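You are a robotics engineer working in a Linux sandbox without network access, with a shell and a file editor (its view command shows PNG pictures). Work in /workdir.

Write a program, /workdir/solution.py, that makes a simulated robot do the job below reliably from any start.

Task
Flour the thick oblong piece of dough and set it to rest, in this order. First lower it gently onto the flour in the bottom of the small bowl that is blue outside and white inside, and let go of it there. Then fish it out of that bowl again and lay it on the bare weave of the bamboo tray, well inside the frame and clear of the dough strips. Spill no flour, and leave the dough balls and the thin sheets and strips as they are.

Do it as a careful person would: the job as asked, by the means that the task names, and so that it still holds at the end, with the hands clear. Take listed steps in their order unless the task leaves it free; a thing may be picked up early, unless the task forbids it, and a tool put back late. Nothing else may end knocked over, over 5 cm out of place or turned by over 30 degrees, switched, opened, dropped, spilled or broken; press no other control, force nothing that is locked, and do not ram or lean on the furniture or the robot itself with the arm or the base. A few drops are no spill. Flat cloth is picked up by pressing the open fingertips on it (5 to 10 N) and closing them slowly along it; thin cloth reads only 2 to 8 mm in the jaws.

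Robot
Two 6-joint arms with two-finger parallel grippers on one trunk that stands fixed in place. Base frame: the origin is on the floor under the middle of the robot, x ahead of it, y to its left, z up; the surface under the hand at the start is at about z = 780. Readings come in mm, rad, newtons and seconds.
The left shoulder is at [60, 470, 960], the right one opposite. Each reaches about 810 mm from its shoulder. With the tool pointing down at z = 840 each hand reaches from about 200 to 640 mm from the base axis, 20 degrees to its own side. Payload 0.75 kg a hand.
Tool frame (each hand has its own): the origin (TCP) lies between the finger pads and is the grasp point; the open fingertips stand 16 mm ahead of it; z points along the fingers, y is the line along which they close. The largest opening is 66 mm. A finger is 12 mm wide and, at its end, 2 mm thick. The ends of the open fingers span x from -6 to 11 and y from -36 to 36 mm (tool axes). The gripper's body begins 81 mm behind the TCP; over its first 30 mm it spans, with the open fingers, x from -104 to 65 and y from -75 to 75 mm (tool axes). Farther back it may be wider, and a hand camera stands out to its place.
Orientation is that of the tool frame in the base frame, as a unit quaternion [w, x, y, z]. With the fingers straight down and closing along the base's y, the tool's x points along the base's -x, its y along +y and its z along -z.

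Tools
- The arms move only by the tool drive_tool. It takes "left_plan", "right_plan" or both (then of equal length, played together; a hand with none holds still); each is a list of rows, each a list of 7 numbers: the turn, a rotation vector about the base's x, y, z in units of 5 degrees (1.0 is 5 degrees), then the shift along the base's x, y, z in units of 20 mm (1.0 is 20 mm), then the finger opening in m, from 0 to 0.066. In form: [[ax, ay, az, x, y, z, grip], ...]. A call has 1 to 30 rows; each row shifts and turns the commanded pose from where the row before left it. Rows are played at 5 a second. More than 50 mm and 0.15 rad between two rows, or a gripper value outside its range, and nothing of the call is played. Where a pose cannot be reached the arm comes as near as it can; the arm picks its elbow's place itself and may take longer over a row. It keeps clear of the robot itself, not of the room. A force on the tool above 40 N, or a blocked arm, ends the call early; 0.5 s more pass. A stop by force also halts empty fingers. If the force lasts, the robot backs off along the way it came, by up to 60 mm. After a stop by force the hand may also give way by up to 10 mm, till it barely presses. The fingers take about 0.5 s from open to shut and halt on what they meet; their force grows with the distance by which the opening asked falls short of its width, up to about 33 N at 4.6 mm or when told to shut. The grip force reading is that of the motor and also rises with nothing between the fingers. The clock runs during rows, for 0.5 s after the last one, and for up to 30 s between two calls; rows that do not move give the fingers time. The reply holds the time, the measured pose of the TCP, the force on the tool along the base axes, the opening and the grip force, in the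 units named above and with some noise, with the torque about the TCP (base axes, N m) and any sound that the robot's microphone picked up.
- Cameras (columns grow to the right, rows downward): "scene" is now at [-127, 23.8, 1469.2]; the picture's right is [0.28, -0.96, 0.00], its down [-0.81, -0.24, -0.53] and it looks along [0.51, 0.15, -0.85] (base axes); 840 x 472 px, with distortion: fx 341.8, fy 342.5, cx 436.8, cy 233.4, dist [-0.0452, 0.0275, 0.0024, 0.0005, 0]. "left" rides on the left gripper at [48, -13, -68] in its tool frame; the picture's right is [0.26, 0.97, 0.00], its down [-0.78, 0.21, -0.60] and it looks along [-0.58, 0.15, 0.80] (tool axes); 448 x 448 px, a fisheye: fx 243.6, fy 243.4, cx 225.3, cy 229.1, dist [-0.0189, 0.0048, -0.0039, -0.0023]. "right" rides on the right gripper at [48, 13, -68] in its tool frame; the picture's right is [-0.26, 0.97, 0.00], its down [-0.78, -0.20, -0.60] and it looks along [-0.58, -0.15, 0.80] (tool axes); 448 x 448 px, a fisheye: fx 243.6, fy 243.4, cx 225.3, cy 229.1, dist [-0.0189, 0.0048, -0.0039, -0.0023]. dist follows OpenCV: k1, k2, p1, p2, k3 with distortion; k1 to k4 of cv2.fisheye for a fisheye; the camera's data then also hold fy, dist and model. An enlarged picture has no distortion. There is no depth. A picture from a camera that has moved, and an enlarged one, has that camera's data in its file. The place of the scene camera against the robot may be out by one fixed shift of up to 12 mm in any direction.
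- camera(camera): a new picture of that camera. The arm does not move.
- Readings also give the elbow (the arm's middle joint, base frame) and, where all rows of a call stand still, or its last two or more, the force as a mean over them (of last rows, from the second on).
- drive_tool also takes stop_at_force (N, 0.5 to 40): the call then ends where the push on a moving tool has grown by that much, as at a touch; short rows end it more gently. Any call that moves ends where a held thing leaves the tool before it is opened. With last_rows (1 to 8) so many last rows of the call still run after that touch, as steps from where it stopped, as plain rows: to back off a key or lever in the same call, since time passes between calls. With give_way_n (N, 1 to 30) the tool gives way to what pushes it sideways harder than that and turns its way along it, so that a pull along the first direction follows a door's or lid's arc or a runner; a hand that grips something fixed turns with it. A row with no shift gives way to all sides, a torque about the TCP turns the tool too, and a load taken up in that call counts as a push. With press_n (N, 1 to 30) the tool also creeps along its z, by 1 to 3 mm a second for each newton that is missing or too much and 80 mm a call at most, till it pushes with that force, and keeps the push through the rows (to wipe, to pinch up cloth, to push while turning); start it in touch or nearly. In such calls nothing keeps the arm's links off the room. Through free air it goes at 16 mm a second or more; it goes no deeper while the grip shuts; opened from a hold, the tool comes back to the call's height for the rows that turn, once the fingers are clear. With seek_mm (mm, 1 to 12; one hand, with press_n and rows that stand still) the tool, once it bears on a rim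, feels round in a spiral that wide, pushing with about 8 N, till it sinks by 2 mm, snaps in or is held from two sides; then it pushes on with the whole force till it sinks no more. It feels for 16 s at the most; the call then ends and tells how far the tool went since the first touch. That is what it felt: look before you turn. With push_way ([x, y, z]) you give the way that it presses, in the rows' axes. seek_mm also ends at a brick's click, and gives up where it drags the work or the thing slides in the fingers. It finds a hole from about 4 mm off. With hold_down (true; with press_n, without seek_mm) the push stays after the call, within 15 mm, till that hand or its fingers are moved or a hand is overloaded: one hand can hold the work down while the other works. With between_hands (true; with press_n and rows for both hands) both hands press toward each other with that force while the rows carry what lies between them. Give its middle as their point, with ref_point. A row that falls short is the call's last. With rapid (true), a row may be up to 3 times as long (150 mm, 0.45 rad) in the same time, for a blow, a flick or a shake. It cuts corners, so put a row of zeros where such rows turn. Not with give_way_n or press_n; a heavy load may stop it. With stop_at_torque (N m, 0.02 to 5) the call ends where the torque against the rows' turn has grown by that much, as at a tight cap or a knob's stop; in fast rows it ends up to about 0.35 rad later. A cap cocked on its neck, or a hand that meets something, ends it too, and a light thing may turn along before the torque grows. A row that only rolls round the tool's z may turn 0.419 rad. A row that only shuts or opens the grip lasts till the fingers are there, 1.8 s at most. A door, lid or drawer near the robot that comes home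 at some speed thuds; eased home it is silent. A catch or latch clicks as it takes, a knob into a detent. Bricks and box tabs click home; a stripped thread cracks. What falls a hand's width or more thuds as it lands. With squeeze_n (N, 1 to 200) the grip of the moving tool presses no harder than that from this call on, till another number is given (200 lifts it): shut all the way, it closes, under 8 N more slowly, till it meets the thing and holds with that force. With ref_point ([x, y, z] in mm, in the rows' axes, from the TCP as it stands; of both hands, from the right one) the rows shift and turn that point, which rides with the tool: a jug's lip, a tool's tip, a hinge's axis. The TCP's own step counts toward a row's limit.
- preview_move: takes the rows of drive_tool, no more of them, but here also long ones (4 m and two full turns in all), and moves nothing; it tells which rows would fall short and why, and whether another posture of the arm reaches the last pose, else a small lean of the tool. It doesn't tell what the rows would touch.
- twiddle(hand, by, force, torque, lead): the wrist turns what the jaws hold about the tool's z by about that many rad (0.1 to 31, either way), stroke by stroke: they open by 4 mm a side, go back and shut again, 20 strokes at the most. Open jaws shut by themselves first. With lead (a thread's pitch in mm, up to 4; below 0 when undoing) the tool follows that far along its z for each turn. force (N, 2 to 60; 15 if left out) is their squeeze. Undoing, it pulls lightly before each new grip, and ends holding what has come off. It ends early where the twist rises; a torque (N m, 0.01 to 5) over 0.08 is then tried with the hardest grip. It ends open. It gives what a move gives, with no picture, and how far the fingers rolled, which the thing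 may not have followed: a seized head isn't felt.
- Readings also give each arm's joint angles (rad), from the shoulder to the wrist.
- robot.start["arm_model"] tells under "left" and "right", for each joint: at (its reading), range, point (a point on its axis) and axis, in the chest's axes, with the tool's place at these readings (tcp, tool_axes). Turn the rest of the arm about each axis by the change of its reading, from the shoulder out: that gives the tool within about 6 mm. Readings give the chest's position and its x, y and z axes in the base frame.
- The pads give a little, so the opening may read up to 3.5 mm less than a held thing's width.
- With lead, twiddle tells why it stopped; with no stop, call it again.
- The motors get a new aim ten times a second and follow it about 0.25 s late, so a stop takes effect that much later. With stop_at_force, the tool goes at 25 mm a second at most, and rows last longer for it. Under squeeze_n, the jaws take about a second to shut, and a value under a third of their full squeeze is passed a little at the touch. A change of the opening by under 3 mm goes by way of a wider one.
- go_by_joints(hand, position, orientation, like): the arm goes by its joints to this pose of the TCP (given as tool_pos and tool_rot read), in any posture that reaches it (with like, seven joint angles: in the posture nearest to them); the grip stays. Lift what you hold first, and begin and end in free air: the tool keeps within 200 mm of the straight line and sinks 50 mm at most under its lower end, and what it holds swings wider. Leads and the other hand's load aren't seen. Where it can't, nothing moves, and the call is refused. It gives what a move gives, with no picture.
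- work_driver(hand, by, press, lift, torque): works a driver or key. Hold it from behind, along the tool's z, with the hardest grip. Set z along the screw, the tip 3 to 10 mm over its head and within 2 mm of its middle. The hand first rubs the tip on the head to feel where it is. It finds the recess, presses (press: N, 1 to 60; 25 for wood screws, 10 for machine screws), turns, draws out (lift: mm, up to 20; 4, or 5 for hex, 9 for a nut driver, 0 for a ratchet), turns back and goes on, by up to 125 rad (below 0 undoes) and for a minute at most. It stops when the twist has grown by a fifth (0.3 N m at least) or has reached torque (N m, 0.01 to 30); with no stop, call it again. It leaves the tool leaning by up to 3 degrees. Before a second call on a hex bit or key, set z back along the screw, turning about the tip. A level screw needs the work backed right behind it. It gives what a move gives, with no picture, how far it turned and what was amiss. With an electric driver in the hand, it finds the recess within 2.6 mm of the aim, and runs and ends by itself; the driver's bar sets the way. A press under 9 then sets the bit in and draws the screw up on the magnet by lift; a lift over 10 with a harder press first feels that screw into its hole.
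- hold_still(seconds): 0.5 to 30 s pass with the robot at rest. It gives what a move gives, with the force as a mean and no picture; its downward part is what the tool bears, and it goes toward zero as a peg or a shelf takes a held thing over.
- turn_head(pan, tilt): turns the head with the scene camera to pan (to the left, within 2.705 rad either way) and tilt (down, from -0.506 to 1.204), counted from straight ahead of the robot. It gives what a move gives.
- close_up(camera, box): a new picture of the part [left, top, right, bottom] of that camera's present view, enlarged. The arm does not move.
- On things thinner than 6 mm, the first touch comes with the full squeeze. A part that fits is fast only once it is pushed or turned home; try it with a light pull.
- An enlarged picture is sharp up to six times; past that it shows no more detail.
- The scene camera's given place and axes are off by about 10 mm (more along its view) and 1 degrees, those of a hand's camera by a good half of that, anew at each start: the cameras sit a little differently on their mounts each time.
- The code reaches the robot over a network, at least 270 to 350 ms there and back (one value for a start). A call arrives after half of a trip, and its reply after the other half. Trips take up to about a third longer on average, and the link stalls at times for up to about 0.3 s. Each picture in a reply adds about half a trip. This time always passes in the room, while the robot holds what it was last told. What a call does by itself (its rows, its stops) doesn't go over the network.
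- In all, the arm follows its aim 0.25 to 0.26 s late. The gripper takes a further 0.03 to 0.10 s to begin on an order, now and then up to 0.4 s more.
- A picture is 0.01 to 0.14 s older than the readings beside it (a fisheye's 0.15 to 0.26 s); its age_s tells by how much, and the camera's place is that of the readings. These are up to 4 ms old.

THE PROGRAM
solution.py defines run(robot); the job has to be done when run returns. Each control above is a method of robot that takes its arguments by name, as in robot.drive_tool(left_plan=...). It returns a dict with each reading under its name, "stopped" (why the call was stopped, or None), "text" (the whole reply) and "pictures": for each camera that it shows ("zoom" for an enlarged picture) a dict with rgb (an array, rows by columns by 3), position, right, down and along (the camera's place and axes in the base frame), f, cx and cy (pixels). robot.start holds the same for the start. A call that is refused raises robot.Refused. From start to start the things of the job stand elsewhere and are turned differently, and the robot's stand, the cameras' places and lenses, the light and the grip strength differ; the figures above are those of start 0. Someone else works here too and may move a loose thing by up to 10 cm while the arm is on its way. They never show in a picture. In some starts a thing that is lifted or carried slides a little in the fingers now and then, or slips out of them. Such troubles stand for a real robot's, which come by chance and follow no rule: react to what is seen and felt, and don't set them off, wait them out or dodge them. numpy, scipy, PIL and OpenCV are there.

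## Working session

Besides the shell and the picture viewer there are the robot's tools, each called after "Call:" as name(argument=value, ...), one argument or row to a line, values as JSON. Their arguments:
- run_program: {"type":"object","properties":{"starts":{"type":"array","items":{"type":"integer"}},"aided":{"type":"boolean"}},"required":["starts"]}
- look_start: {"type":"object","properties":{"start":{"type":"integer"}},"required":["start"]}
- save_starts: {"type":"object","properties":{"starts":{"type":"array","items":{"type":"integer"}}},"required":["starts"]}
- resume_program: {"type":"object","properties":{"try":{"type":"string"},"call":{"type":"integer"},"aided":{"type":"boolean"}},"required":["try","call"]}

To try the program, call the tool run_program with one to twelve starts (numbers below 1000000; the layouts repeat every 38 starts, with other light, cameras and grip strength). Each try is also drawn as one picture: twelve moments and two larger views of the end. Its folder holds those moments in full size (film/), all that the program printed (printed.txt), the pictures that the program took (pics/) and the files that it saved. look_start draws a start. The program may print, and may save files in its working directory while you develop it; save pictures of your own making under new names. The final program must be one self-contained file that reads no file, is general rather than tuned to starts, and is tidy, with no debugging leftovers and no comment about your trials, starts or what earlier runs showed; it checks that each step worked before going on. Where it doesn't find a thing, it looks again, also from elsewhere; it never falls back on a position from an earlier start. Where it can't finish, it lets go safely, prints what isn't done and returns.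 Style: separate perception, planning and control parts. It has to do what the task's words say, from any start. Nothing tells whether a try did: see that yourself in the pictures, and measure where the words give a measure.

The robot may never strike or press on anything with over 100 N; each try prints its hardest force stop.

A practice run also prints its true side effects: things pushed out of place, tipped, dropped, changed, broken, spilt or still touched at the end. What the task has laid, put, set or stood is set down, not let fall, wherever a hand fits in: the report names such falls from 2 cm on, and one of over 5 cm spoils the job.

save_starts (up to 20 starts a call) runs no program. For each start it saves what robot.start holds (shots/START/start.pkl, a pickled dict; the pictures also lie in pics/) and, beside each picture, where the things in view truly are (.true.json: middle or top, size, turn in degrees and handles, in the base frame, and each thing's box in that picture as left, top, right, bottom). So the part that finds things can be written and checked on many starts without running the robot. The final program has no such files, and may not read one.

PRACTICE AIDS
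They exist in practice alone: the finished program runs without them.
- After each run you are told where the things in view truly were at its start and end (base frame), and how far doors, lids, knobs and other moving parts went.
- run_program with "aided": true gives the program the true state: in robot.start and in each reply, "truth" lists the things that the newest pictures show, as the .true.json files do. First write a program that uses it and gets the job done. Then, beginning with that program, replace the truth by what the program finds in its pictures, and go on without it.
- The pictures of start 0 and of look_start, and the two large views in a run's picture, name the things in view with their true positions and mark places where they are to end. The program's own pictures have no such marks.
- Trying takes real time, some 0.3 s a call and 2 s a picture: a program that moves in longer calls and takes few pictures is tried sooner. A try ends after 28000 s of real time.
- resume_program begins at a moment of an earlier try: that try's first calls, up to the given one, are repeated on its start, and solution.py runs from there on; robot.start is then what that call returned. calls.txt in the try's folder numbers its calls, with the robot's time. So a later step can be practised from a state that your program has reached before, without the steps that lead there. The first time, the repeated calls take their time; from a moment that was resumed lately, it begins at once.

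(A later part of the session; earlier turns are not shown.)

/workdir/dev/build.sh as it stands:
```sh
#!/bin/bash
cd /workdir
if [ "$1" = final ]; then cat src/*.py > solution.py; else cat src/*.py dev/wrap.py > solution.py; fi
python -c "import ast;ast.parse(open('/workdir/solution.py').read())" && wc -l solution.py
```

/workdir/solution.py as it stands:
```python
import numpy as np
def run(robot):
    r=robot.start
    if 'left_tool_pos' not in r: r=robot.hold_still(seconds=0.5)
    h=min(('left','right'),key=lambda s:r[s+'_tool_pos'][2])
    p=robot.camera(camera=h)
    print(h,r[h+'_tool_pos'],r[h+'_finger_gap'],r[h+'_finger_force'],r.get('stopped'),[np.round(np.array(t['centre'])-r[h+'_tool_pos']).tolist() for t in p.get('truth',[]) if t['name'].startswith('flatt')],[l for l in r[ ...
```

Call:
resume_program(
  try="135_start1035",
  call=71,
  aided=true,
)

```text
start 1035: the program ran to its end; ended at 131 s after 1 calls; force stops 0; side effects: dough piece is still touched; picture: runs/138_start1035/film.png
truly, at the start (base frame, mm): flattened dough piece middle [427.0, -265.0, 784.0]; cereal bowl middle [322.0, 58.0, 814.0], turned -89.0 degrees; bamboo tray middle [730.0, 373.0, 796.0], turned -90.0 degrees; floury dough bowl middle [608.0, 8.0, 827.0], turned -90.0 degrees; dough lump middle [616.0, 24.0, 827.0]; purple spatula middle [522.0, -346.0, 784.0], turned -151.0 degrees
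truly, at the end (base frame, mm): flattened dough piece middle [319.0, 57.0, 861.0]; cereal bowl middle [322.0, 58.0, 814.0], turned -89.0 degrees; bamboo tray middle [730.0, 373.0, 796.0], turned -90.0 degrees; floury dough bowl middle [608.0, 8.0, 827.0], turned -90.0 degrees; dough lump middle [616.0, 24.0, 827.0]
truly, parts that move: pasta machine crank turns from 0 (shut) to 360 (open) degrees: -0 at the start, -0 to -0 on the way, -0 at the end; plain roller turns from 0 (shut) to 360 (open) degrees: -0 at the start, -0 to -0 on the way, -0 at the end; thickness dial turns from 0 (shut) to 270 (open) degrees: 45 at the start, 45 to 45 on the way, 45 at the end
right [317.2, 68.8, 875.5] 8.4 1.0 None [[2.0, -12.0, -14.0]] []
```

Call:
resume_program(
  try="135_start1035",
  call=73,
  aided=true,
)

```text
start 1035: the program ran to its end; ended at 134 s after 1 calls; force stops 0; side effects: none; picture: runs/139_start1035/film.png
truly, at the start (base frame, mm): flattened dough piece middle [427.0, -265.0, 784.0]; cereal bowl middle [322.0, 58.0, 814.0], turned -89.0 degrees; bamboo tray middle [730.0, 373.0, 796.0], turned -90.0 degrees; floury dough bowl middle [608.0, 8.0, 827.0], turned -90.0 degrees; dough lump middle [616.0, 24.0, 827.0]; purple spatula middle [522.0, -346.0, 784.0], turned -151.0 degrees
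truly, at the end (base frame, mm): flattened dough piece middle [322.0, 61.0, 806.0]; cereal bowl middle [322.0, 58.0, 814.0], turned -89.0 degrees; bamboo tray middle [730.0, 373.0, 796.0], turned -90.0 degrees; floury dough bowl middle [608.0, 8.0, 827.0], turned -90.0 degrees; dough lump middle [616.0, 24.0, 827.0]
right [319.6, 68.0, 851.6] 7.9 0.4 stopped in row 4 (right hand): the held thing left the tool; the commanded pose is now the measured one [[2.0, -11.0, -21.0]] []
```

Call:
resume_program(
  try="135_start1027",
  call=98,
  aided=true,
)

```text
start 1027: the program ran to its end; ended at 186 s after 1 calls; force stops 0; side effects: dough piece is still touched; picture: runs/140_start1027/film.png
truly, at the start (base frame, mm): flattened dough piece middle [427.0, -215.0, 784.0]; cereal bowl middle [280.0, 116.0, 814.0], turned -58.0 degrees; bamboo tray middle [742.0, 454.0, 796.0], turned 89.0 degrees; floury dough bowl middle [608.0, 58.0, 827.0], turned -90.0 degrees; dough lump middle [616.0, 74.0, 827.0]; purple spatula middle [522.0, -296.0, 784.0], turned -151.0 degrees; rested dough strip middle [609.0, 483.0, 791.0], its own corners [[688.0, 466.0, 790.0], [688.0, 493.0, 791.0], [531.0, 499.0, 791.0], [530.0, 472.0, 791.0]], 100% lying open; rested dough strip middle [621.0, 520.0, 791.0], its own corners [[709.0, 504.0, 790.0], [709.0, 535.0, 791.0], [532.0, 536.0, 791.0], [533.0, 505.0, 791.0]], 100% lying open; rested dough strip middle [606.0, 559.0, 791.0], its own corners [[681.0, 544.0, 790.0], [681.0, 570.0, 790.0], [532.0, 573.0, 790.0], [532.0, 547.0, 790.0]], 100% lying open
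truly, at the end (base frame, mm): flattened dough piece middle [279.0, 122.0, 873.0]; cereal bowl middle [280.0, 116.0, 814.0], turned -58.0 degrees; bamboo tray middle [742.0, 454.0, 796.0], turned 89.0 degrees; pasta machine crank middle [503.0, -495.0, 871.0], turned to -0.0 degrees (shut 0.0, open 360.0); left wide noodle roller middle [563.0, -600.0, 887.0], turned to 0.0 degrees (shut 0.0, open 360.0); right wide noodle roller middle [562.0, -617.0, 887.0], turned to 0.0 degrees (shut 0.0, open 360.0); plain roller middle [566.0, -548.0, 880.0], turned to -0.0 degrees (shut 0.0, open 360.0); left fine noodle roller middle [561.0, -635.0, 887.0], turned to 0.0 degrees (shut 0.0, open 360.0); right fine noodle roller middle [560.0, -652.0, 887.0], turned to 0.0 degrees (shut 0.0, open 360.0); floury dough bowl middle [608.0, 58.0, 827.0], turned -90.0 degrees; dough lump middle [616.0, 74.0, 827.0]; thickness dial middle [668.0, -536.0, 880.0], turned to 45.0 degrees (shut 0.0, open 270.0)
truly, parts that move: pasta machine crank turns from 0 (shut) to 360 (open) degrees: -0 at the start, -0 to -0 on the way, -0 at the end; right fine noodle roller turns from 0 (shut) to 360 (open) degrees: 0 at the start, 0 to 0 on the way, 0 at the end; thickness dial turns from 0 (shut) to 270 (open) degrees: 45 at the start, 45 to 45 on the way, 45 at the end; left wide noodle roller turns from 0 (shut) to 360 (open) degrees: 0 at the start, 0 to 0 on the way, 0 at the end; right wide noodle roller turns from 0 (shut) to 360 (open) degrees: 0 at the start, 0 to 0 on the way, 0 at the end; plain roller turns from 0 (shut) to 360 (open) degrees: -0 at the start, -0 to -0 on the way, -0 at the end; left fine noodle roller turns from 0 (shut) to 360 (open) degrees: 0 at the start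, 0 to 0 on the way, 0 at the end
left [282.1, 121.9, 889.4] 5.2 0.8 None [[-3.0, 1.0, -16.0]] []
```

Call:
resume_program(
  try="135_start1027",
  call=99,
  aided=true,
)

```text
start 1027: the program ran to its end; ended at 190 s after 1 calls; force stops 0; side effects: none; picture: runs/141_start1027/film.png
truly, at the start (base frame, mm): flattened dough piece middle [427.0, -215.0, 784.0]; cereal bowl middle [280.0, 116.0, 814.0], turned -58.0 degrees; bamboo tray middle [742.0, 454.0, 796.0], turned 89.0 degrees; floury dough bowl middle [608.0, 58.0, 827.0], turned -90.0 degrees; dough lump middle [616.0, 74.0, 827.0]; purple spatula middle [522.0, -296.0, 784.0], turned -151.0 degrees; rested dough strip middle [609.0, 483.0, 791.0], its own corners [[688.0, 466.0, 790.0], [688.0, 493.0, 791.0], [531.0, 499.0, 791.0], [530.0, 472.0, 791.0]], 100% lying open; rested dough strip middle [621.0, 520.0, 791.0], its own corners [[709.0, 504.0, 790.0], [709.0, 535.0, 791.0], [532.0, 536.0, 791.0], [533.0, 505.0, 791.0]], 100% lying open; rested dough strip middle [606.0, 559.0, 791.0], its own corners [[681.0, 544.0, 790.0], [681.0, 570.0, 790.0], [532.0, 573.0, 790.0], [532.0, 547.0, 790.0]], 100% lying open
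truly, at the end (base frame, mm): flattened dough piece middle [400.0, 318.0, 795.0]; cereal bowl middle [280.0, 116.0, 814.0], turned -58.0 degrees; bamboo tray middle [742.0, 454.0, 796.0], turned 89.0 degrees; pasta machine crank middle [503.0, -495.0, 871.0], turned to -0.0 degrees (shut 0.0, open 360.0); rested dough strip middle [621.0, 520.0, 791.0], its own corners [[709.0, 504.0, 790.0], [709.0, 535.0, 791.0], [532.0, 536.0, 791.0], [533.0, 505.0, 791.0]], 100% lying open; rested dough strip middle [606.0, 559.0, 791.0], its own corners [[681.0, 544.0, 790.0], [681.0, 570.0, 790.0], [532.0, 573.0, 790.0], [532.0, 547.0, 790.0]], 100% lying open; left wide noodle roller middle [563.0, -600.0, 887.0], turned to 0.0 degrees (shut 0.0, open 360.0); right wide noodle roller middle [562.0, -617.0, 887.0], turned to 0.0 degrees (shut 0.0, open 360.0); plain roller middle [566.0, -548.0, 880.0], turned to -0.0 degrees (shut 0.0, open 360.0); left fine noodle roller middle [561.0, -635.0, 887.0], turned to 0.0 degrees (shut 0.0, open 360.0); right fine noodle roller middle [560.0, -652.0, 887.0], turned to 0.0 degrees (shut 0.0, open 360.0); rested dough strip middle [618.0, 597.0, 791.0], its own corners [[700.0, 577.0, 791.0], [701.0, 606.0, 791.0], [536.0, 615.0, 790.0], [535.0, 586.0, 791.0]], 100% lying open; dough lump middle [616.0, 74.0, 827.0]; floury dough bowl middle [608.0, 58.0, 827.0], turned -90.0 degrees; thickness dial middle [668.0, -536.0, 880.0], turned to 45.0 degrees (shut 0.0, open 270.0)
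truly, parts that move: pasta machine crank turns from 0 (shut) to 360 (open) degrees: -0 at the start, -0 to -0 on the way, -0 at the end; left wide noodle roller turns from 0 (shut) to 360 (open) degrees: 0 at the start, 0 to 0 on the way, 0 at the end; right wide noodle roller turns from 0 (shut) to 360 (open) degrees: 0 at the start, 0 to 0 on the way, 0 at the end; plain roller turns from 0 (shut) to 360 (open) degrees: -0 at the start, -0 to -0 on the way, -0 at the end; left fine noodle roller turns from 0 (shut) to 360 (open) degrees: 0 at the start, 0 to 0 on the way, 0 at the end; right fine noodle roller turns from 0 (shut) to 360 (open) degrees: 0 at the start, 0 to 0 on the way, 0 at the end; thickness dial turns from 0 (shut) to 270 (open) degrees: 45 at the start, 45 to 45 on the way, 45 at the end
left [405.3, 350.7, 893.3] 5.0 0.0 None [[-5.0, -33.0, -98.0]] []
```

```bash
cd /workdir && dev/build.sh final && cmp solution.py /tmp/final_135.py && wc solution.py && ls src dev
```

```text
1372 solution.py
 1372  7168 61664 solution.py
dev:
aim.py
allp.py
arm0.py
bp.py
build.sh
cams.py
cr.py
e1.py
e2.py
e3.py
e4.py
ed.py
fc.py
fin.py
flour.py
fm.py
fr.py
fs.py
fs2.py
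geo.py
gf.py
gp.py
gq.py
hf.py
hx.py
hz.py
jx.py
kin.py
lg.py
lg.sh
lib.py
list.py
lz.sh
mkf.py
mkpairs.py
mkrep.py
mkx.py
mky.py
mock.py
mont.py
mt.py
o1.py
peek.py
pre.py
probe.py
px.py
pz.py
rep.sh
rp.py
rx.py
ry.py
seq.py
sh.py
sl.sh
sq.py
t1.py
t10.py
t11.py
t12.py
t13.py
t14.py
t15.py
t16.py
t17.py
t18.py
t19.py
t2.py
t20.py
t21.py
t3.py
t4.py
t5.py
t6.py
t7.py
t8.py
t9.py
t_.py
tg.py
tops.py
wrap.py
x1.py
x10.py
x11.py
x12.py
x13.py
x2.py
x3.py
x4.py
x5.py
x6.py
x7.py
x8.py
x9.py
x_base.py
xh.py
y_base.py
zf.py
zs.py

src:
a_head.py
b_cam.py
c_bowl.py
d_dough.py
e_scene.py
f_plan.py
g_arm.py
h_skills.py
i_job.py
```

```bash
cd /workdir && sed -n 1,520p solution.py
```

```text
"""Flour the thick piece of dough in the small bowl and lay it on the bamboo tray.

Lengths are in mm and angles in rad, in the robot's base frame, unless noted.
"""
from collections import namedtuple
from contextlib import suppress
from itertools import cycle

import cv2
import numpy as np
from scipy import ndimage
from scipy.optimize import least_squares, minimize
from scipy.spatial.transform import Rotation

UP = np.array([0.0, 0.0, 1.0])
TIPS = np.array([0.0, 0.0, 16.0])    # between the fingertips, in the tool's axes
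FULL_GAP = 66.0                      # widest opening of the jaws

TABLE_Z = 780.0
TABLE_FRONT = np.array([330.0, 0.0])  # the part of the table between the arms
RIM_Z = TABLE_Z + 68.0               # the small bowl
RIM_RADIUS = 74.0
BOWL_Z = TABLE_Z + 23.0              # fingertips this high stay out of the flour that the dough rests on
WEAVE_Z = TABLE_Z + 9.0              # the tray
DOUGH_THICKNESS = 9.0
DOUGH_RADIUS = 49.0                  # from its middle to its corners


class Trouble(Exception):
    """A step did not work; the job looks again and goes on from what it sees."""


class Lost(Trouble):
    """The jaws are empty where they should hold the dough."""


# ======================================================================
# Geometry
# ======================================================================

def rotation(vector):
    return cv2.Rodrigues(np.asarray(vector, float))[0]


def rotation_vector(matrix):
    return cv2.Rodrigues(matrix)[0].ravel()


def wrap(angle, period=2 * np.pi):
    return (angle + period / 2) % period - period / 2


def direction(angle):
    return np.array([np.cos(angle), np.sin(angle)])


def bearing(vector):
    return float(np.arctan2(vector[1], vector[0]))


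def at_height(xy, z):
    xy = np.asarray(xy, float)[..., :2]
    return np.concatenate([xy, np.full(xy.shape[:-1] + (1,), float(z))], -1)


def grid(centre, half, step):
    xs, ys = (np.arange(-h, h + 1, step) for h in np.broadcast_to(half, 2))
    return np.stack(np.meshgrid(xs, ys), -1).reshape(-1, 2) + centre


def tool_axes(heading, lean=0.0):
    """Fingers down, the tool's x along the heading, and the fingers leaning towards it."""
    return rotation(UP * heading) @ np.diag([1.0, -1.0, -1.0]) @ rotation([0.0, lean, 0.0])


def split_axes(axes):
    """Heading and tilt (a level rotation vector) of a tool that points roughly down."""
    axis = np.cross(-UP, axes[:, 2])
    size = np.linalg.norm(axis)
    tilt = axis * np.arctan2(size, -axes[2, 2]) / max(size, 1e-9)
    return bearing(rotation(-tilt) @ axes[:, 0]), tilt


class Kinematics:
    """One arm's six moving joints, from robot.start["arm_model"]."""

    LEVER = 200.0        # weighs angles against lengths
    RESERVE = 20.0       # the arm stays this much short of full stretch

    def __init__(self, start, side):
        model = start["arm_model"][side]
        chest = np.array(start["chest position"], float)
        axes = np.array(model["axis"], float)
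        self.used = np.flatnonzero(np.linalg.norm(axes, axis=1) > 0.5)
        self.axes = axes[self.used] / np.linalg.norm(axes[self.used], axis=1, keepdims=True)
        self.points = np.array(model["point"], float)[self.used] + chest
        self.home = np.array(model["at"], float)[self.used]
        self.limits = np.array(model["range"], float)[self.used]
        self.home_tcp = np.array(model["tcp"], float) + chest
        self.home_axes = Rotation.from_matrix(np.array(model["tool_axes"]).T).as_matrix()
        self.shoulder, elbow, wrist = self.points[[1, 2, 4]]
        self.reach = np.linalg.norm(elbow - self.shoulder) + np.linalg.norm(wrist - elbow) - self.RESERVE
        self.hand_length = np.linalg.norm(self.home_tcp - wrist) + TIPS[2]

    def spare_reach(self, tips, axes):
        return self.reach - np.linalg.norm(tips - self.hand_length * axes[:, 2] - self.shoulder)

    def lean_out(self, tips, axes):
        """The axes, leant away from the shoulder just so far that the fingertips get to their place."""
        pivot = np.cross(tips - self.shoulder, UP)
        step = rotation(0.002 * pivot / np.linalg.norm(pivot))
        for _ in range(400):
            if self.spare_reach(tips, axes) >= 0:
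                break
            axes = step @ axes
        return axes

    def forward(self, joints):
        """TCP, tool axes and Jacobian."""
        turn, shift, axes, points = np.eye(3), np.zeros(3), [], []
        for axis, point, angle in zip(self.axes, self.points, joints - self.home):
            axes.append(turn @ axis)
            points.append(turn @ point + shift)
            step = rotation(axis * angle)
            shift = shift + turn @ (point - step @ point)
            turn = turn @ step
        tcp = turn @ self.home_tcp + shift
        axes = np.array(axes)
        jacobian = np.vstack([np.cross(axes, tcp - np.array(points)).T, axes.T * self.LEVER])
        return tcp, turn @ self.home_axes, jacobian

    def inverse(self, tcp, axes, seed):
        joints = np.array(seed, float)
        for _ in range(40):
            now_tcp, now_axes, jacobian = self.forward(joints)
            miss = np.r_[tcp - now_tcp, self.LEVER * rotation_vector(axes @ now_axes.T)]
            if np.linalg.norm(miss) < 0.05:
                break
            step = np.linalg.solve(jacobian.T @ jacobian + 20 * np.eye(6), jacobian.T @ miss)
            joints = np.clip(joints + step / max(1.0, np.abs(step).max() / 0.3), *self.limits.T)
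        return joints


# ======================================================================
# Perception: cameras
# ======================================================================

Shot = namedtuple("Shot", "picture gap loaded")


def camera_pose(picture):
    axes = np.array([picture["right"], picture["down"], picture["along"]], float).T
    return np.array(picture["position"], float), Rotation.from_matrix(axes).as_matrix()


class View:
    """A picture with the camera that took it."""

    def __init__(self, picture, pose=None):
        self.rgb = np.ascontiguousarray(picture["rgb"], np.uint8)
        self.position, self.axes = pose or camera_pose(picture)
        self.focal = np.array([picture["f"], picture.get("fy", picture["f"])], float)
        self.centre = np.array([picture["cx"], picture["cy"]], float)
        self.fisheye = picture.get("model") == "fisheye"
        self.dist = np.array(picture.get("dist", np.zeros(5)), float)
        self.clear = np.ones(self.rgb.shape[:2], np.uint8)     # pixels that show the room

    def _fisheye_radius(self, angle):
        k, square = self.dist, angle * angle
        return angle * (1 + square * (k[0] + square * (k[1] + square * (k[2] + square * k[3]))))

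    def pixels(self, local):
        """Pixels of points given in the camera's own axes."""
        x, y, z = local[..., 0], local[..., 1], local[..., 2]
        if self.fisheye:
            radius = np.hypot(x, y) + 1e-9
            gain = self._fisheye_radius(np.minimum(np.arctan2(radius, z), 1.4)) / radius
            return np.stack([x * gain, y * gain], -1) * self.focal + self.centre
        k = self.dist
        x, y = (np.clip(v / np.maximum(z, 1e-3), -3, 3) for v in (x, y))
        square = x * x + y * y
        gain = 1 + square * (k[0] + square * (k[1] + square * k[4]))
        u = x * gain + 2 * k[2] * x * y + k[3] * (square + 2 * x * x)
        v = y * gain + 2 * k[3] * x * y + k[2] * (square + 2 * y * y)
        return np.stack([u, v], -1) * self.focal + self.centre

    def project(self, points):
        return self.pixels((np.asarray(points, float) - self.position) @ self.axes)

    def box_around(self, points):
        pixels = self.project(points)
        return [int(v) for v in np.clip([pixels.min(0), pixels.max(0)], 0, self.rgb.shape[1::-1]).ravel()]

    def sample(self, points):
        """Colours at an array of points, and whether each of them is in clear sight."""
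        pixels = self.project(points)
        return lookup(self.rgb, pixels), lookup(self.clear, pixels) > 0.99


def lookup(image, pixels):
    """Interpolated values of an image at a two-dimensional array of pixels."""
    pixels = pixels.astype(np.float32)
    return cv2.remap(np.asarray(image, np.float32), pixels[..., 0], pixels[..., 1], cv2.INTER_LINEAR)


class TopView:
    """A view redrawn on a level plane, with columns along x and rows along y."""

    def __init__(self, view, centre, half, z, step):
        self.step = step
        self.corner = np.asarray(centre, float)[:2] - np.asarray(half, float)
        xs, ys = (np.arange(0, 2 * h, step) for h in np.broadcast_to(half, 2))
        self.xy = np.stack(np.meshgrid(xs, ys), -1) + self.corner
        self.rgb, self.seen = view.sample(at_height(self.xy, z))

    def place(self, pixel):
        return self.corner + self.step * np.asarray(pixel, float)

    def pixel(self, xy):
        return (np.asarray(xy, float) - self.corner) / self.step

    def mask(self, outline):
        corners = np.round(self.pixel(outline)).astype(np.int32)
        return cv2.fillPoly(np.zeros(self.seen.shape, np.uint8), [corners], 1) > 0


def log_colour(rgb):
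    return np.log(np.asarray(rgb, np.float32) + 8.0)


def disc(radius):
    size = 2 * int(round(radius)) + 1
    return cv2.getStructuringElement(cv2.MORPH_ELLIPSE, (size, size))


class HandCamera:
    """A hand's camera. It learns its true mount from the outline of the fingers."""

    # The outline of a finger near its tip, in the tool's axes; y counts outwards from the pad.
    OUTLINE = np.array([[11.4, 17.8, -18.0], [5.4, 0.1, 16.0], [-5.4, 0.1, 16.3], [-26.6, 6.0, -42.0]])
    # Rough bodies that hide the room from the camera.
    FINGER_TIP = [(x, y, z) for xs, ys, z in (((-6, 6), (0, 3), 17), ((-24, 14), (4, 25), -32))
                  for x in xs for y in ys]
    FINGER_BASE = [(x, y, z) for x in (-31, 15) for y in (4, 30) for z in (-32, -75)]
    LOAD = at_height(direction(np.arange(12) * np.pi / 6).T * (19, 28) + (27, 0), TIPS[2])
    FIELD = 1.0          # half angle of the useful part of the fisheye

    def __init__(self, picture, tcp, axes):
        self.lens = View(picture)
        self.given_place = axes.T @ (self.lens.position - tcp)
        self.given_axes = axes.T @ self.lens.axes
        self.error = np.zeros(6)         # shift, then turn in degrees, in the tool's axes

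    def _mount(self, error):
        return self.given_place + error[:3], rotation(np.radians(error[3:])) @ self.given_axes

    def _pixels(self, points, error):
        place, axes = self._mount(error)
        return self.lens.pixels((points - place) @ axes)

    @staticmethod
    def _both_fingers(points, gap):
        points = np.asarray(points, float) + [0.0, gap / 2, 0.0]
        return np.array([points, points * [1, -1, 1]])

    def _contrast(self, images, error, shifts, width):
        """Mean contrast across the fingers' outline, for each further shift of the mount."""
        jumps = []
        for image, gap in images:
            corners = self._both_fingers(self.OUTLINE, gap)
            for edge, count in enumerate((14, 6, 20)):
                part = np.linspace(0.08, 0.92, count)[:, None]
                points = corners[:, edge, None] * (1 - part) + corners[:, edge + 1, None] * part
                pixels = self._pixels(points - shifts[:, None, None], error)
                across = np.gradient(pixels, axis=2)[..., ::-1] * [1, -1]
                across *= width / np.linalg.norm(across, axis=-1, keepdims=True)
                sides = [lookup(image, (pixels + s * across).reshape(len(shifts), -1, 2)) for s in (1, -1)]
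                jumps.append(np.abs(sides[0] - sides[1]).mean(-1))
        jumps = np.concatenate(jumps, 1)
        return (jumps / (jumps + 0.4)).mean(1)

    def calibrate(self, shots):
        """Fits the mount to pictures that show the fingers before something pale."""
        images = [(cv2.GaussianBlur(log_colour(shot.picture["rgb"]), (0, 0), 0.8), shot.gap) for shot in shots]
        steps = np.arange(-16.0, 16.1, 1.6)
        shifts = np.stack(np.meshgrid(steps, steps, steps), -1).reshape(-1, 3)
        shifts = shifts[np.linalg.norm(shifts, axis=1) < 19]
        best = shifts[np.argsort(-self._contrast(images, np.zeros(6), shifts, 3.0))[:3]]

        def cost(error):
            return 0.002 * np.sum(error[3:] ** 2) - self._contrast(images, error, np.zeros((1, 3)), 1.3)[0]

        fits = [minimize(cost, np.r_[shift, 0, 0, 0], method="L-BFGS-B", options={"eps": 0.05, "maxiter": 15})
                for shift in best]
        self.error = min(fits, key=lambda fit: fit.fun).x

    def read_pose(self, picture):
        """The fingertips and the tool's axes as they were read with a picture."""
        position, axes = camera_pose(picture)
        axes = axes @ self.given_axes.T
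        return position + axes @ (TIPS - self.given_place), axes

    def pose(self, tips, axes):
        """The camera's place and axes for a pose of the fingertips."""
        place, turn = self._mount(self.error)
        return tips + axes @ (place - TIPS), axes @ turn

    def clear_pixels(self, view, gap, loaded):
        """Where a plain or enlarged picture shows the room rather than the hand and its load."""
        clear = np.zeros(self.lens.clear.shape, np.uint8)
        cv2.circle(clear, tuple(int(c) for c in self.lens.centre), int(self.FIELD * self.lens.focal[0]), 1, -1)
        bodies = [*self._both_fingers(self.FINGER_TIP, gap), *self._both_fingers(self.FINGER_BASE, gap)]
        for points in bodies + [self.LOAD] * loaded:
            points = ((points[:, None] + points[None]) / 2).reshape(-1, 3)
            cv2.fillConvexPoly(clear, cv2.convexHull(self._pixels(points, self.error).astype(np.int32)), 0)
        clear = cv2.erode(clear, disc(2))
        if view.fisheye:
            return clear
        lines = at_height((np.dstack(np.indices(view.clear.shape)[::-1]) - view.centre) / view.focal, 1.0)
        return lookup(clear, self.lens.pixels(lines))


class HandError:
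    """How a hand truly lies against its readings: a tilt that swings with the arm, and a height."""

    def __init__(self, shoulder, values=(0.0, 0.0, 0.0, 0.0)):
        self.shoulder = shoulder
        self.tilt, self.lift = np.radians(values[:3]), values[3] * UP

    def _turn(self, tips):
        return rotation(rotation(UP * bearing(tips - self.shoulder)) @ self.tilt)

    def to_true(self, tips, axes):
        return tips + self.lift, self._turn(tips) @ axes

    def to_read(self, tips, axes):
        return tips - self.lift, self._turn(tips).T @ axes


# ======================================================================
# Perception: the bowl
# ======================================================================

Rim = namedtuple("Rim", "middle points")
Sighting = namedtuple("Sighting", "picture lines middle")    # with the lines of sight to the rim, in camera axes


def bowl_candidates(view, centre, half):
    """Middles of pale discs as large as the bowl's rim, the clearest first."""
    top = TopView(view, centre, np.asarray(half) + 100.0, RIM_Z, 3.0)
    pale = cv2.GaussianBlur(log_colour(top.rgb.min(-1)), (0, 0), 0.8)
    score, count = np.zeros(pale.shape), np.zeros(pale.shape)
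    for angle in np.arange(32) * np.pi / 16:
        shifts = [-np.round(direction(angle)[::-1] * (RIM_RADIUS + d) / top.step).astype(int) for d in (-11, 11)]
        inner, outer = (np.roll(pale, shift, (0, 1)) for shift in shifts)
        seen = np.roll(top.seen, shifts[0], (0, 1)) & np.roll(top.seen, shifts[1], (0, 1))
        score += seen * np.clip(inner - outer, -0.6, 0.6) / 0.6
        count += seen
    score /= np.maximum(count, 8)
    peaks = np.argwhere((score == ndimage.maximum_filter(score, 21)) & (score > 0.55))
    middles = []
    for row, column in sorted(peaks, key=lambda p: -score[tuple(p)]):
        near = np.linalg.norm(top.xy - top.xy[row, column], axis=-1) < 30
        middle = top.xy[near & (score > score[row, column] - 0.05)].mean(0)
        if all(np.linalg.norm(middle - other) > 30 for other in middles):
            middles.append(middle)
    return middles


def fit_circle(points, middle, radius, scatter):
    def misses(circle):
        return np.linalg.norm(points - circle[:2], axis=1) - circle[2]

    fit = least_squares(misses, np.r_[middle, radius], loss="cauchy", f_scale=scatter)
    return fit.x[:2], fit.x[2], fit.fun


def trace_rim(view, middle):
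    """The rim's middle and points on it, or None unless such a circle shows wherever the view is clear."""
    spokes = direction(np.arange(120) * np.pi / 60).T
    radius = RIM_RADIUS
    for span in (16.0, 6.0):
        radii = radius + np.arange(-span, span, 0.25)
        rgb, seen = view.sample(at_height(middle + spokes[:, None] * radii[:, None], RIM_Z))
        seen = ndimage.minimum_filter1d(seen, 13, axis=1)
        fall = -ndimage.gaussian_filter1d(rgb[..., 0], 3.0, axis=1, order=1) * seen
        strength = fall.max(1)
        good = strength > max(1.0, 0.2 * np.percentile(strength, 90))
        if good.sum() < 15:
            return None
        points = (middle + spokes * radii[fall.argmax(1), None])[good]
        middle, radius, misses = fit_circle(points, middle, radius, span / 8)
    points = points[np.abs(misses) < 2.0]
    if len(points) < max(22, 0.7 * seen[:, len(radii) // 2].sum()) or abs(radius - RIM_RADIUS) > 10:
        return None
    return Rim(middle, at_height(points, RIM_Z))


def is_blue_outside(view, middle):
    angles = bearing(view.position[:2] - middle) + np.linspace(-0.7, 0.7, 20)
    spots = middle + direction(angles).T[:, None] * (RIM_RADIUS + np.arange(0.0, 14.0))[:, None]
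    colour = log_colour(view.sample(at_height(spots, RIM_Z))[0])
    return np.median((colour[..., 2] - colour[..., 0]).max(1)) > 0.15


def find_rims(view, centre, half):
    return filter(None, (trace_rim(view, middle) for middle in bowl_candidates(view, centre, half)))


def find_rim(view, near):
    """The bowl's rim in a view from above, or None."""
    return max(find_rims(view, near, 110.0), key=lambda rim: len(rim.points), default=None)


def find_bowl(view, centre, half):
    """The middle of the blue and white bowl in a view from the side, or None."""
    return next((rim.middle for rim in find_rims(view, centre, half)
                 if len(rim.points) > 80 and is_blue_outside(view, rim.middle)), None)


def fit_hand_error(camera, shoulder, sightings, middle):
    """The hand's error that makes one level circle of all sightings of the rim, its middle and the misfit."""
    poses = [camera.read_pose(sighting.picture) for sighting in sightings]

    def misses(values):
        error, parts = HandError(shoulder, values), []
        for pose, sighting in zip(poses, sightings):
            position, axes = camera.pose(*error.to_true(*pose))
            lines = sighting.lines @ axes.T
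            points = position + lines * (RIM_Z - position[2]) / lines[:, 2:]
            parts.append(np.linalg.norm(points[:, :2] - values[4:], axis=1) - RIM_RADIUS)
        return np.concatenate(parts)

    fit = least_squares(misses, np.r_[np.zeros(4), middle], loss="soft_l1", f_scale=0.4)
    return HandError(shoulder, fit.x), fit.x[4:], np.sqrt(np.mean(fit.fun ** 2))


# ======================================================================
# Perception: the dough, the tray and the table
# ======================================================================

Dough = namedtuple("Dough", "outline bowl")     # with the middle of the bowl that it lies in, or None

GLARE = 225.0        # colours this bright may be washed out


def warmth(rgb):
    """Redness against blue and green, weighed so that shade hardly changes it."""
    return log_colour(rgb) @ np.array([1.7, -0.7, -1.0], np.float32)


def sharp_outlines(top, feature, areas, contrast):
    """Level lines of a feature that enclose a fitting area, each with its sharpness from 0 to 1."""
    steepness = np.hypot(*np.gradient(feature))
    steepness = steepness / (steepness + contrast)
    in_sight = cv2.erode(top.seen.astype(np.uint8), disc(3), borderValue=0) > 0
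    if not in_sight.any():
        return
    for level in np.linspace(*np.percentile(feature[in_sight], [1, 99.9]), 24)[1:-1]:
        mask = cv2.morphologyEx(((feature > level) & top.seen).astype(np.uint8), cv2.MORPH_OPEN, disc(2))
        for contour in cv2.findContours(mask, cv2.RETR_LIST, cv2.CHAIN_APPROX_NONE)[0]:
            if areas[0] < cv2.contourArea(contour) * top.step ** 2 < areas[1]:
                columns, rows = contour[:, 0].T
                sharpness = np.where(in_sight[rows, columns], steepness[rows, columns], 0.3)
                yield contour, float(np.sort(sharpness)[:len(rows) * 2 // 3].mean())


def filled(top, contour):
    return cv2.drawContours(np.zeros(top.seen.shape, np.uint8), [contour], -1, 1, cv2.FILLED) > 0


def box_sides(top, contour):
    return np.sort(cv2.minAreaRect(contour)[1]) * top.step


def middle_of(outline):
    moments = cv2.moments((outline - outline[0]).astype(np.float32))
    return outline[0] + np.array([moments["m10"], moments["m01"]]) / moments["m00"]


def dough_candidates(top):
    """Scores and outlines of pale yellow patches as large as the dough, flat or pinched."""
    rgb = cv2.GaussianBlur(top.rgb, (0, 0), 1.2)
    colour = log_colour(rgb)
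    yellow = np.minimum(rgb[..., 0], rgb[..., 1]) - rgb[..., 2]
    unlike_wood = colour[..., 1] - 0.75 * colour[..., 0]
    for feature, contrast in ((np.sqrt(rgb[..., 1]), 0.5), (yellow, 8.0), (unlike_wood, 0.04)):
        for contour, sharpness in sharp_outlines(top, feature, (1800, 5600), contrast):
            width, length = box_sides(top, contour)
            area = cv2.contourArea(contour) * top.step ** 2
            if width < 38 or length > 120 or area < 0.4 * width * length:
                continue
            red, green, blue = np.median(colour[filled(top, contour)], axis=0)
            yellowish = green - blue > 0.08 and red - blue > 0.05 and green - red > -0.15 and green > np.log(60)
            if yellowish or min(red, green) > log_colour(GLARE):
                yield sharpness * min(1.0, area / 2500), top.place(contour[:, 0])


def find_dough(top, least, centres, radius):
    """The dough on open ground near one of the centres, or None if nothing scores that much."""
    found = [(score, Dough(outline, None)) for score, outline in dough_candidates(top)
             if score > least and np.linalg.norm(middle_of(outline) - centres, axis=1).min() < radius]
    return max(found, key=lambda item: item[0], default=(0.0, None))[1]


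def find_dough_in_bowl(view, bowl):
    """What is yellower than the bowl's wall, or None. Parts in glaring light may be missing."""
    top = TopView(view, bowl, RIM_RADIUS, BOWL_Z, 1.0)
    at_rim = top.xy + (view.position[:2] - top.xy) * (RIM_Z - BOWL_Z) / (view.position[2] - BOWL_Z)
    inside = top.seen & (np.linalg.norm(at_rim - bowl, axis=-1) < RIM_RADIUS - 8)
    radius = np.linalg.norm(top.xy - bowl, axis=-1)
    bottom, wall = inside & (radius < 55), inside & (radius > 55) & (radius < RIM_RADIUS - 6)
    if bottom.sum() < 2000 or wall.sum() < 300:
        return None
    feature = warmth(cv2.GaussianBlur(top.rgb, (0, 0), 1.0))
    plain, yellowest = np.percentile(feature[wall], 85), np.percentile(feature[bottom], 97)
    mask = (bottom & (feature > plain + max(0.07, 0.22 * (yellowest - plain)))).astype(np.uint8)
    mask = cv2.morphologyEx(cv2.morphologyEx(mask, cv2.MORPH_OPEN, disc(2)), cv2.MORPH_CLOSE, disc(4))
    contours = cv2.findContours(mask, cv2.RETR_EXTERNAL, cv2.CHAIN_APPROX_NONE)[0]
    contour = max(contours, key=cv2.contourArea, default=None)
```

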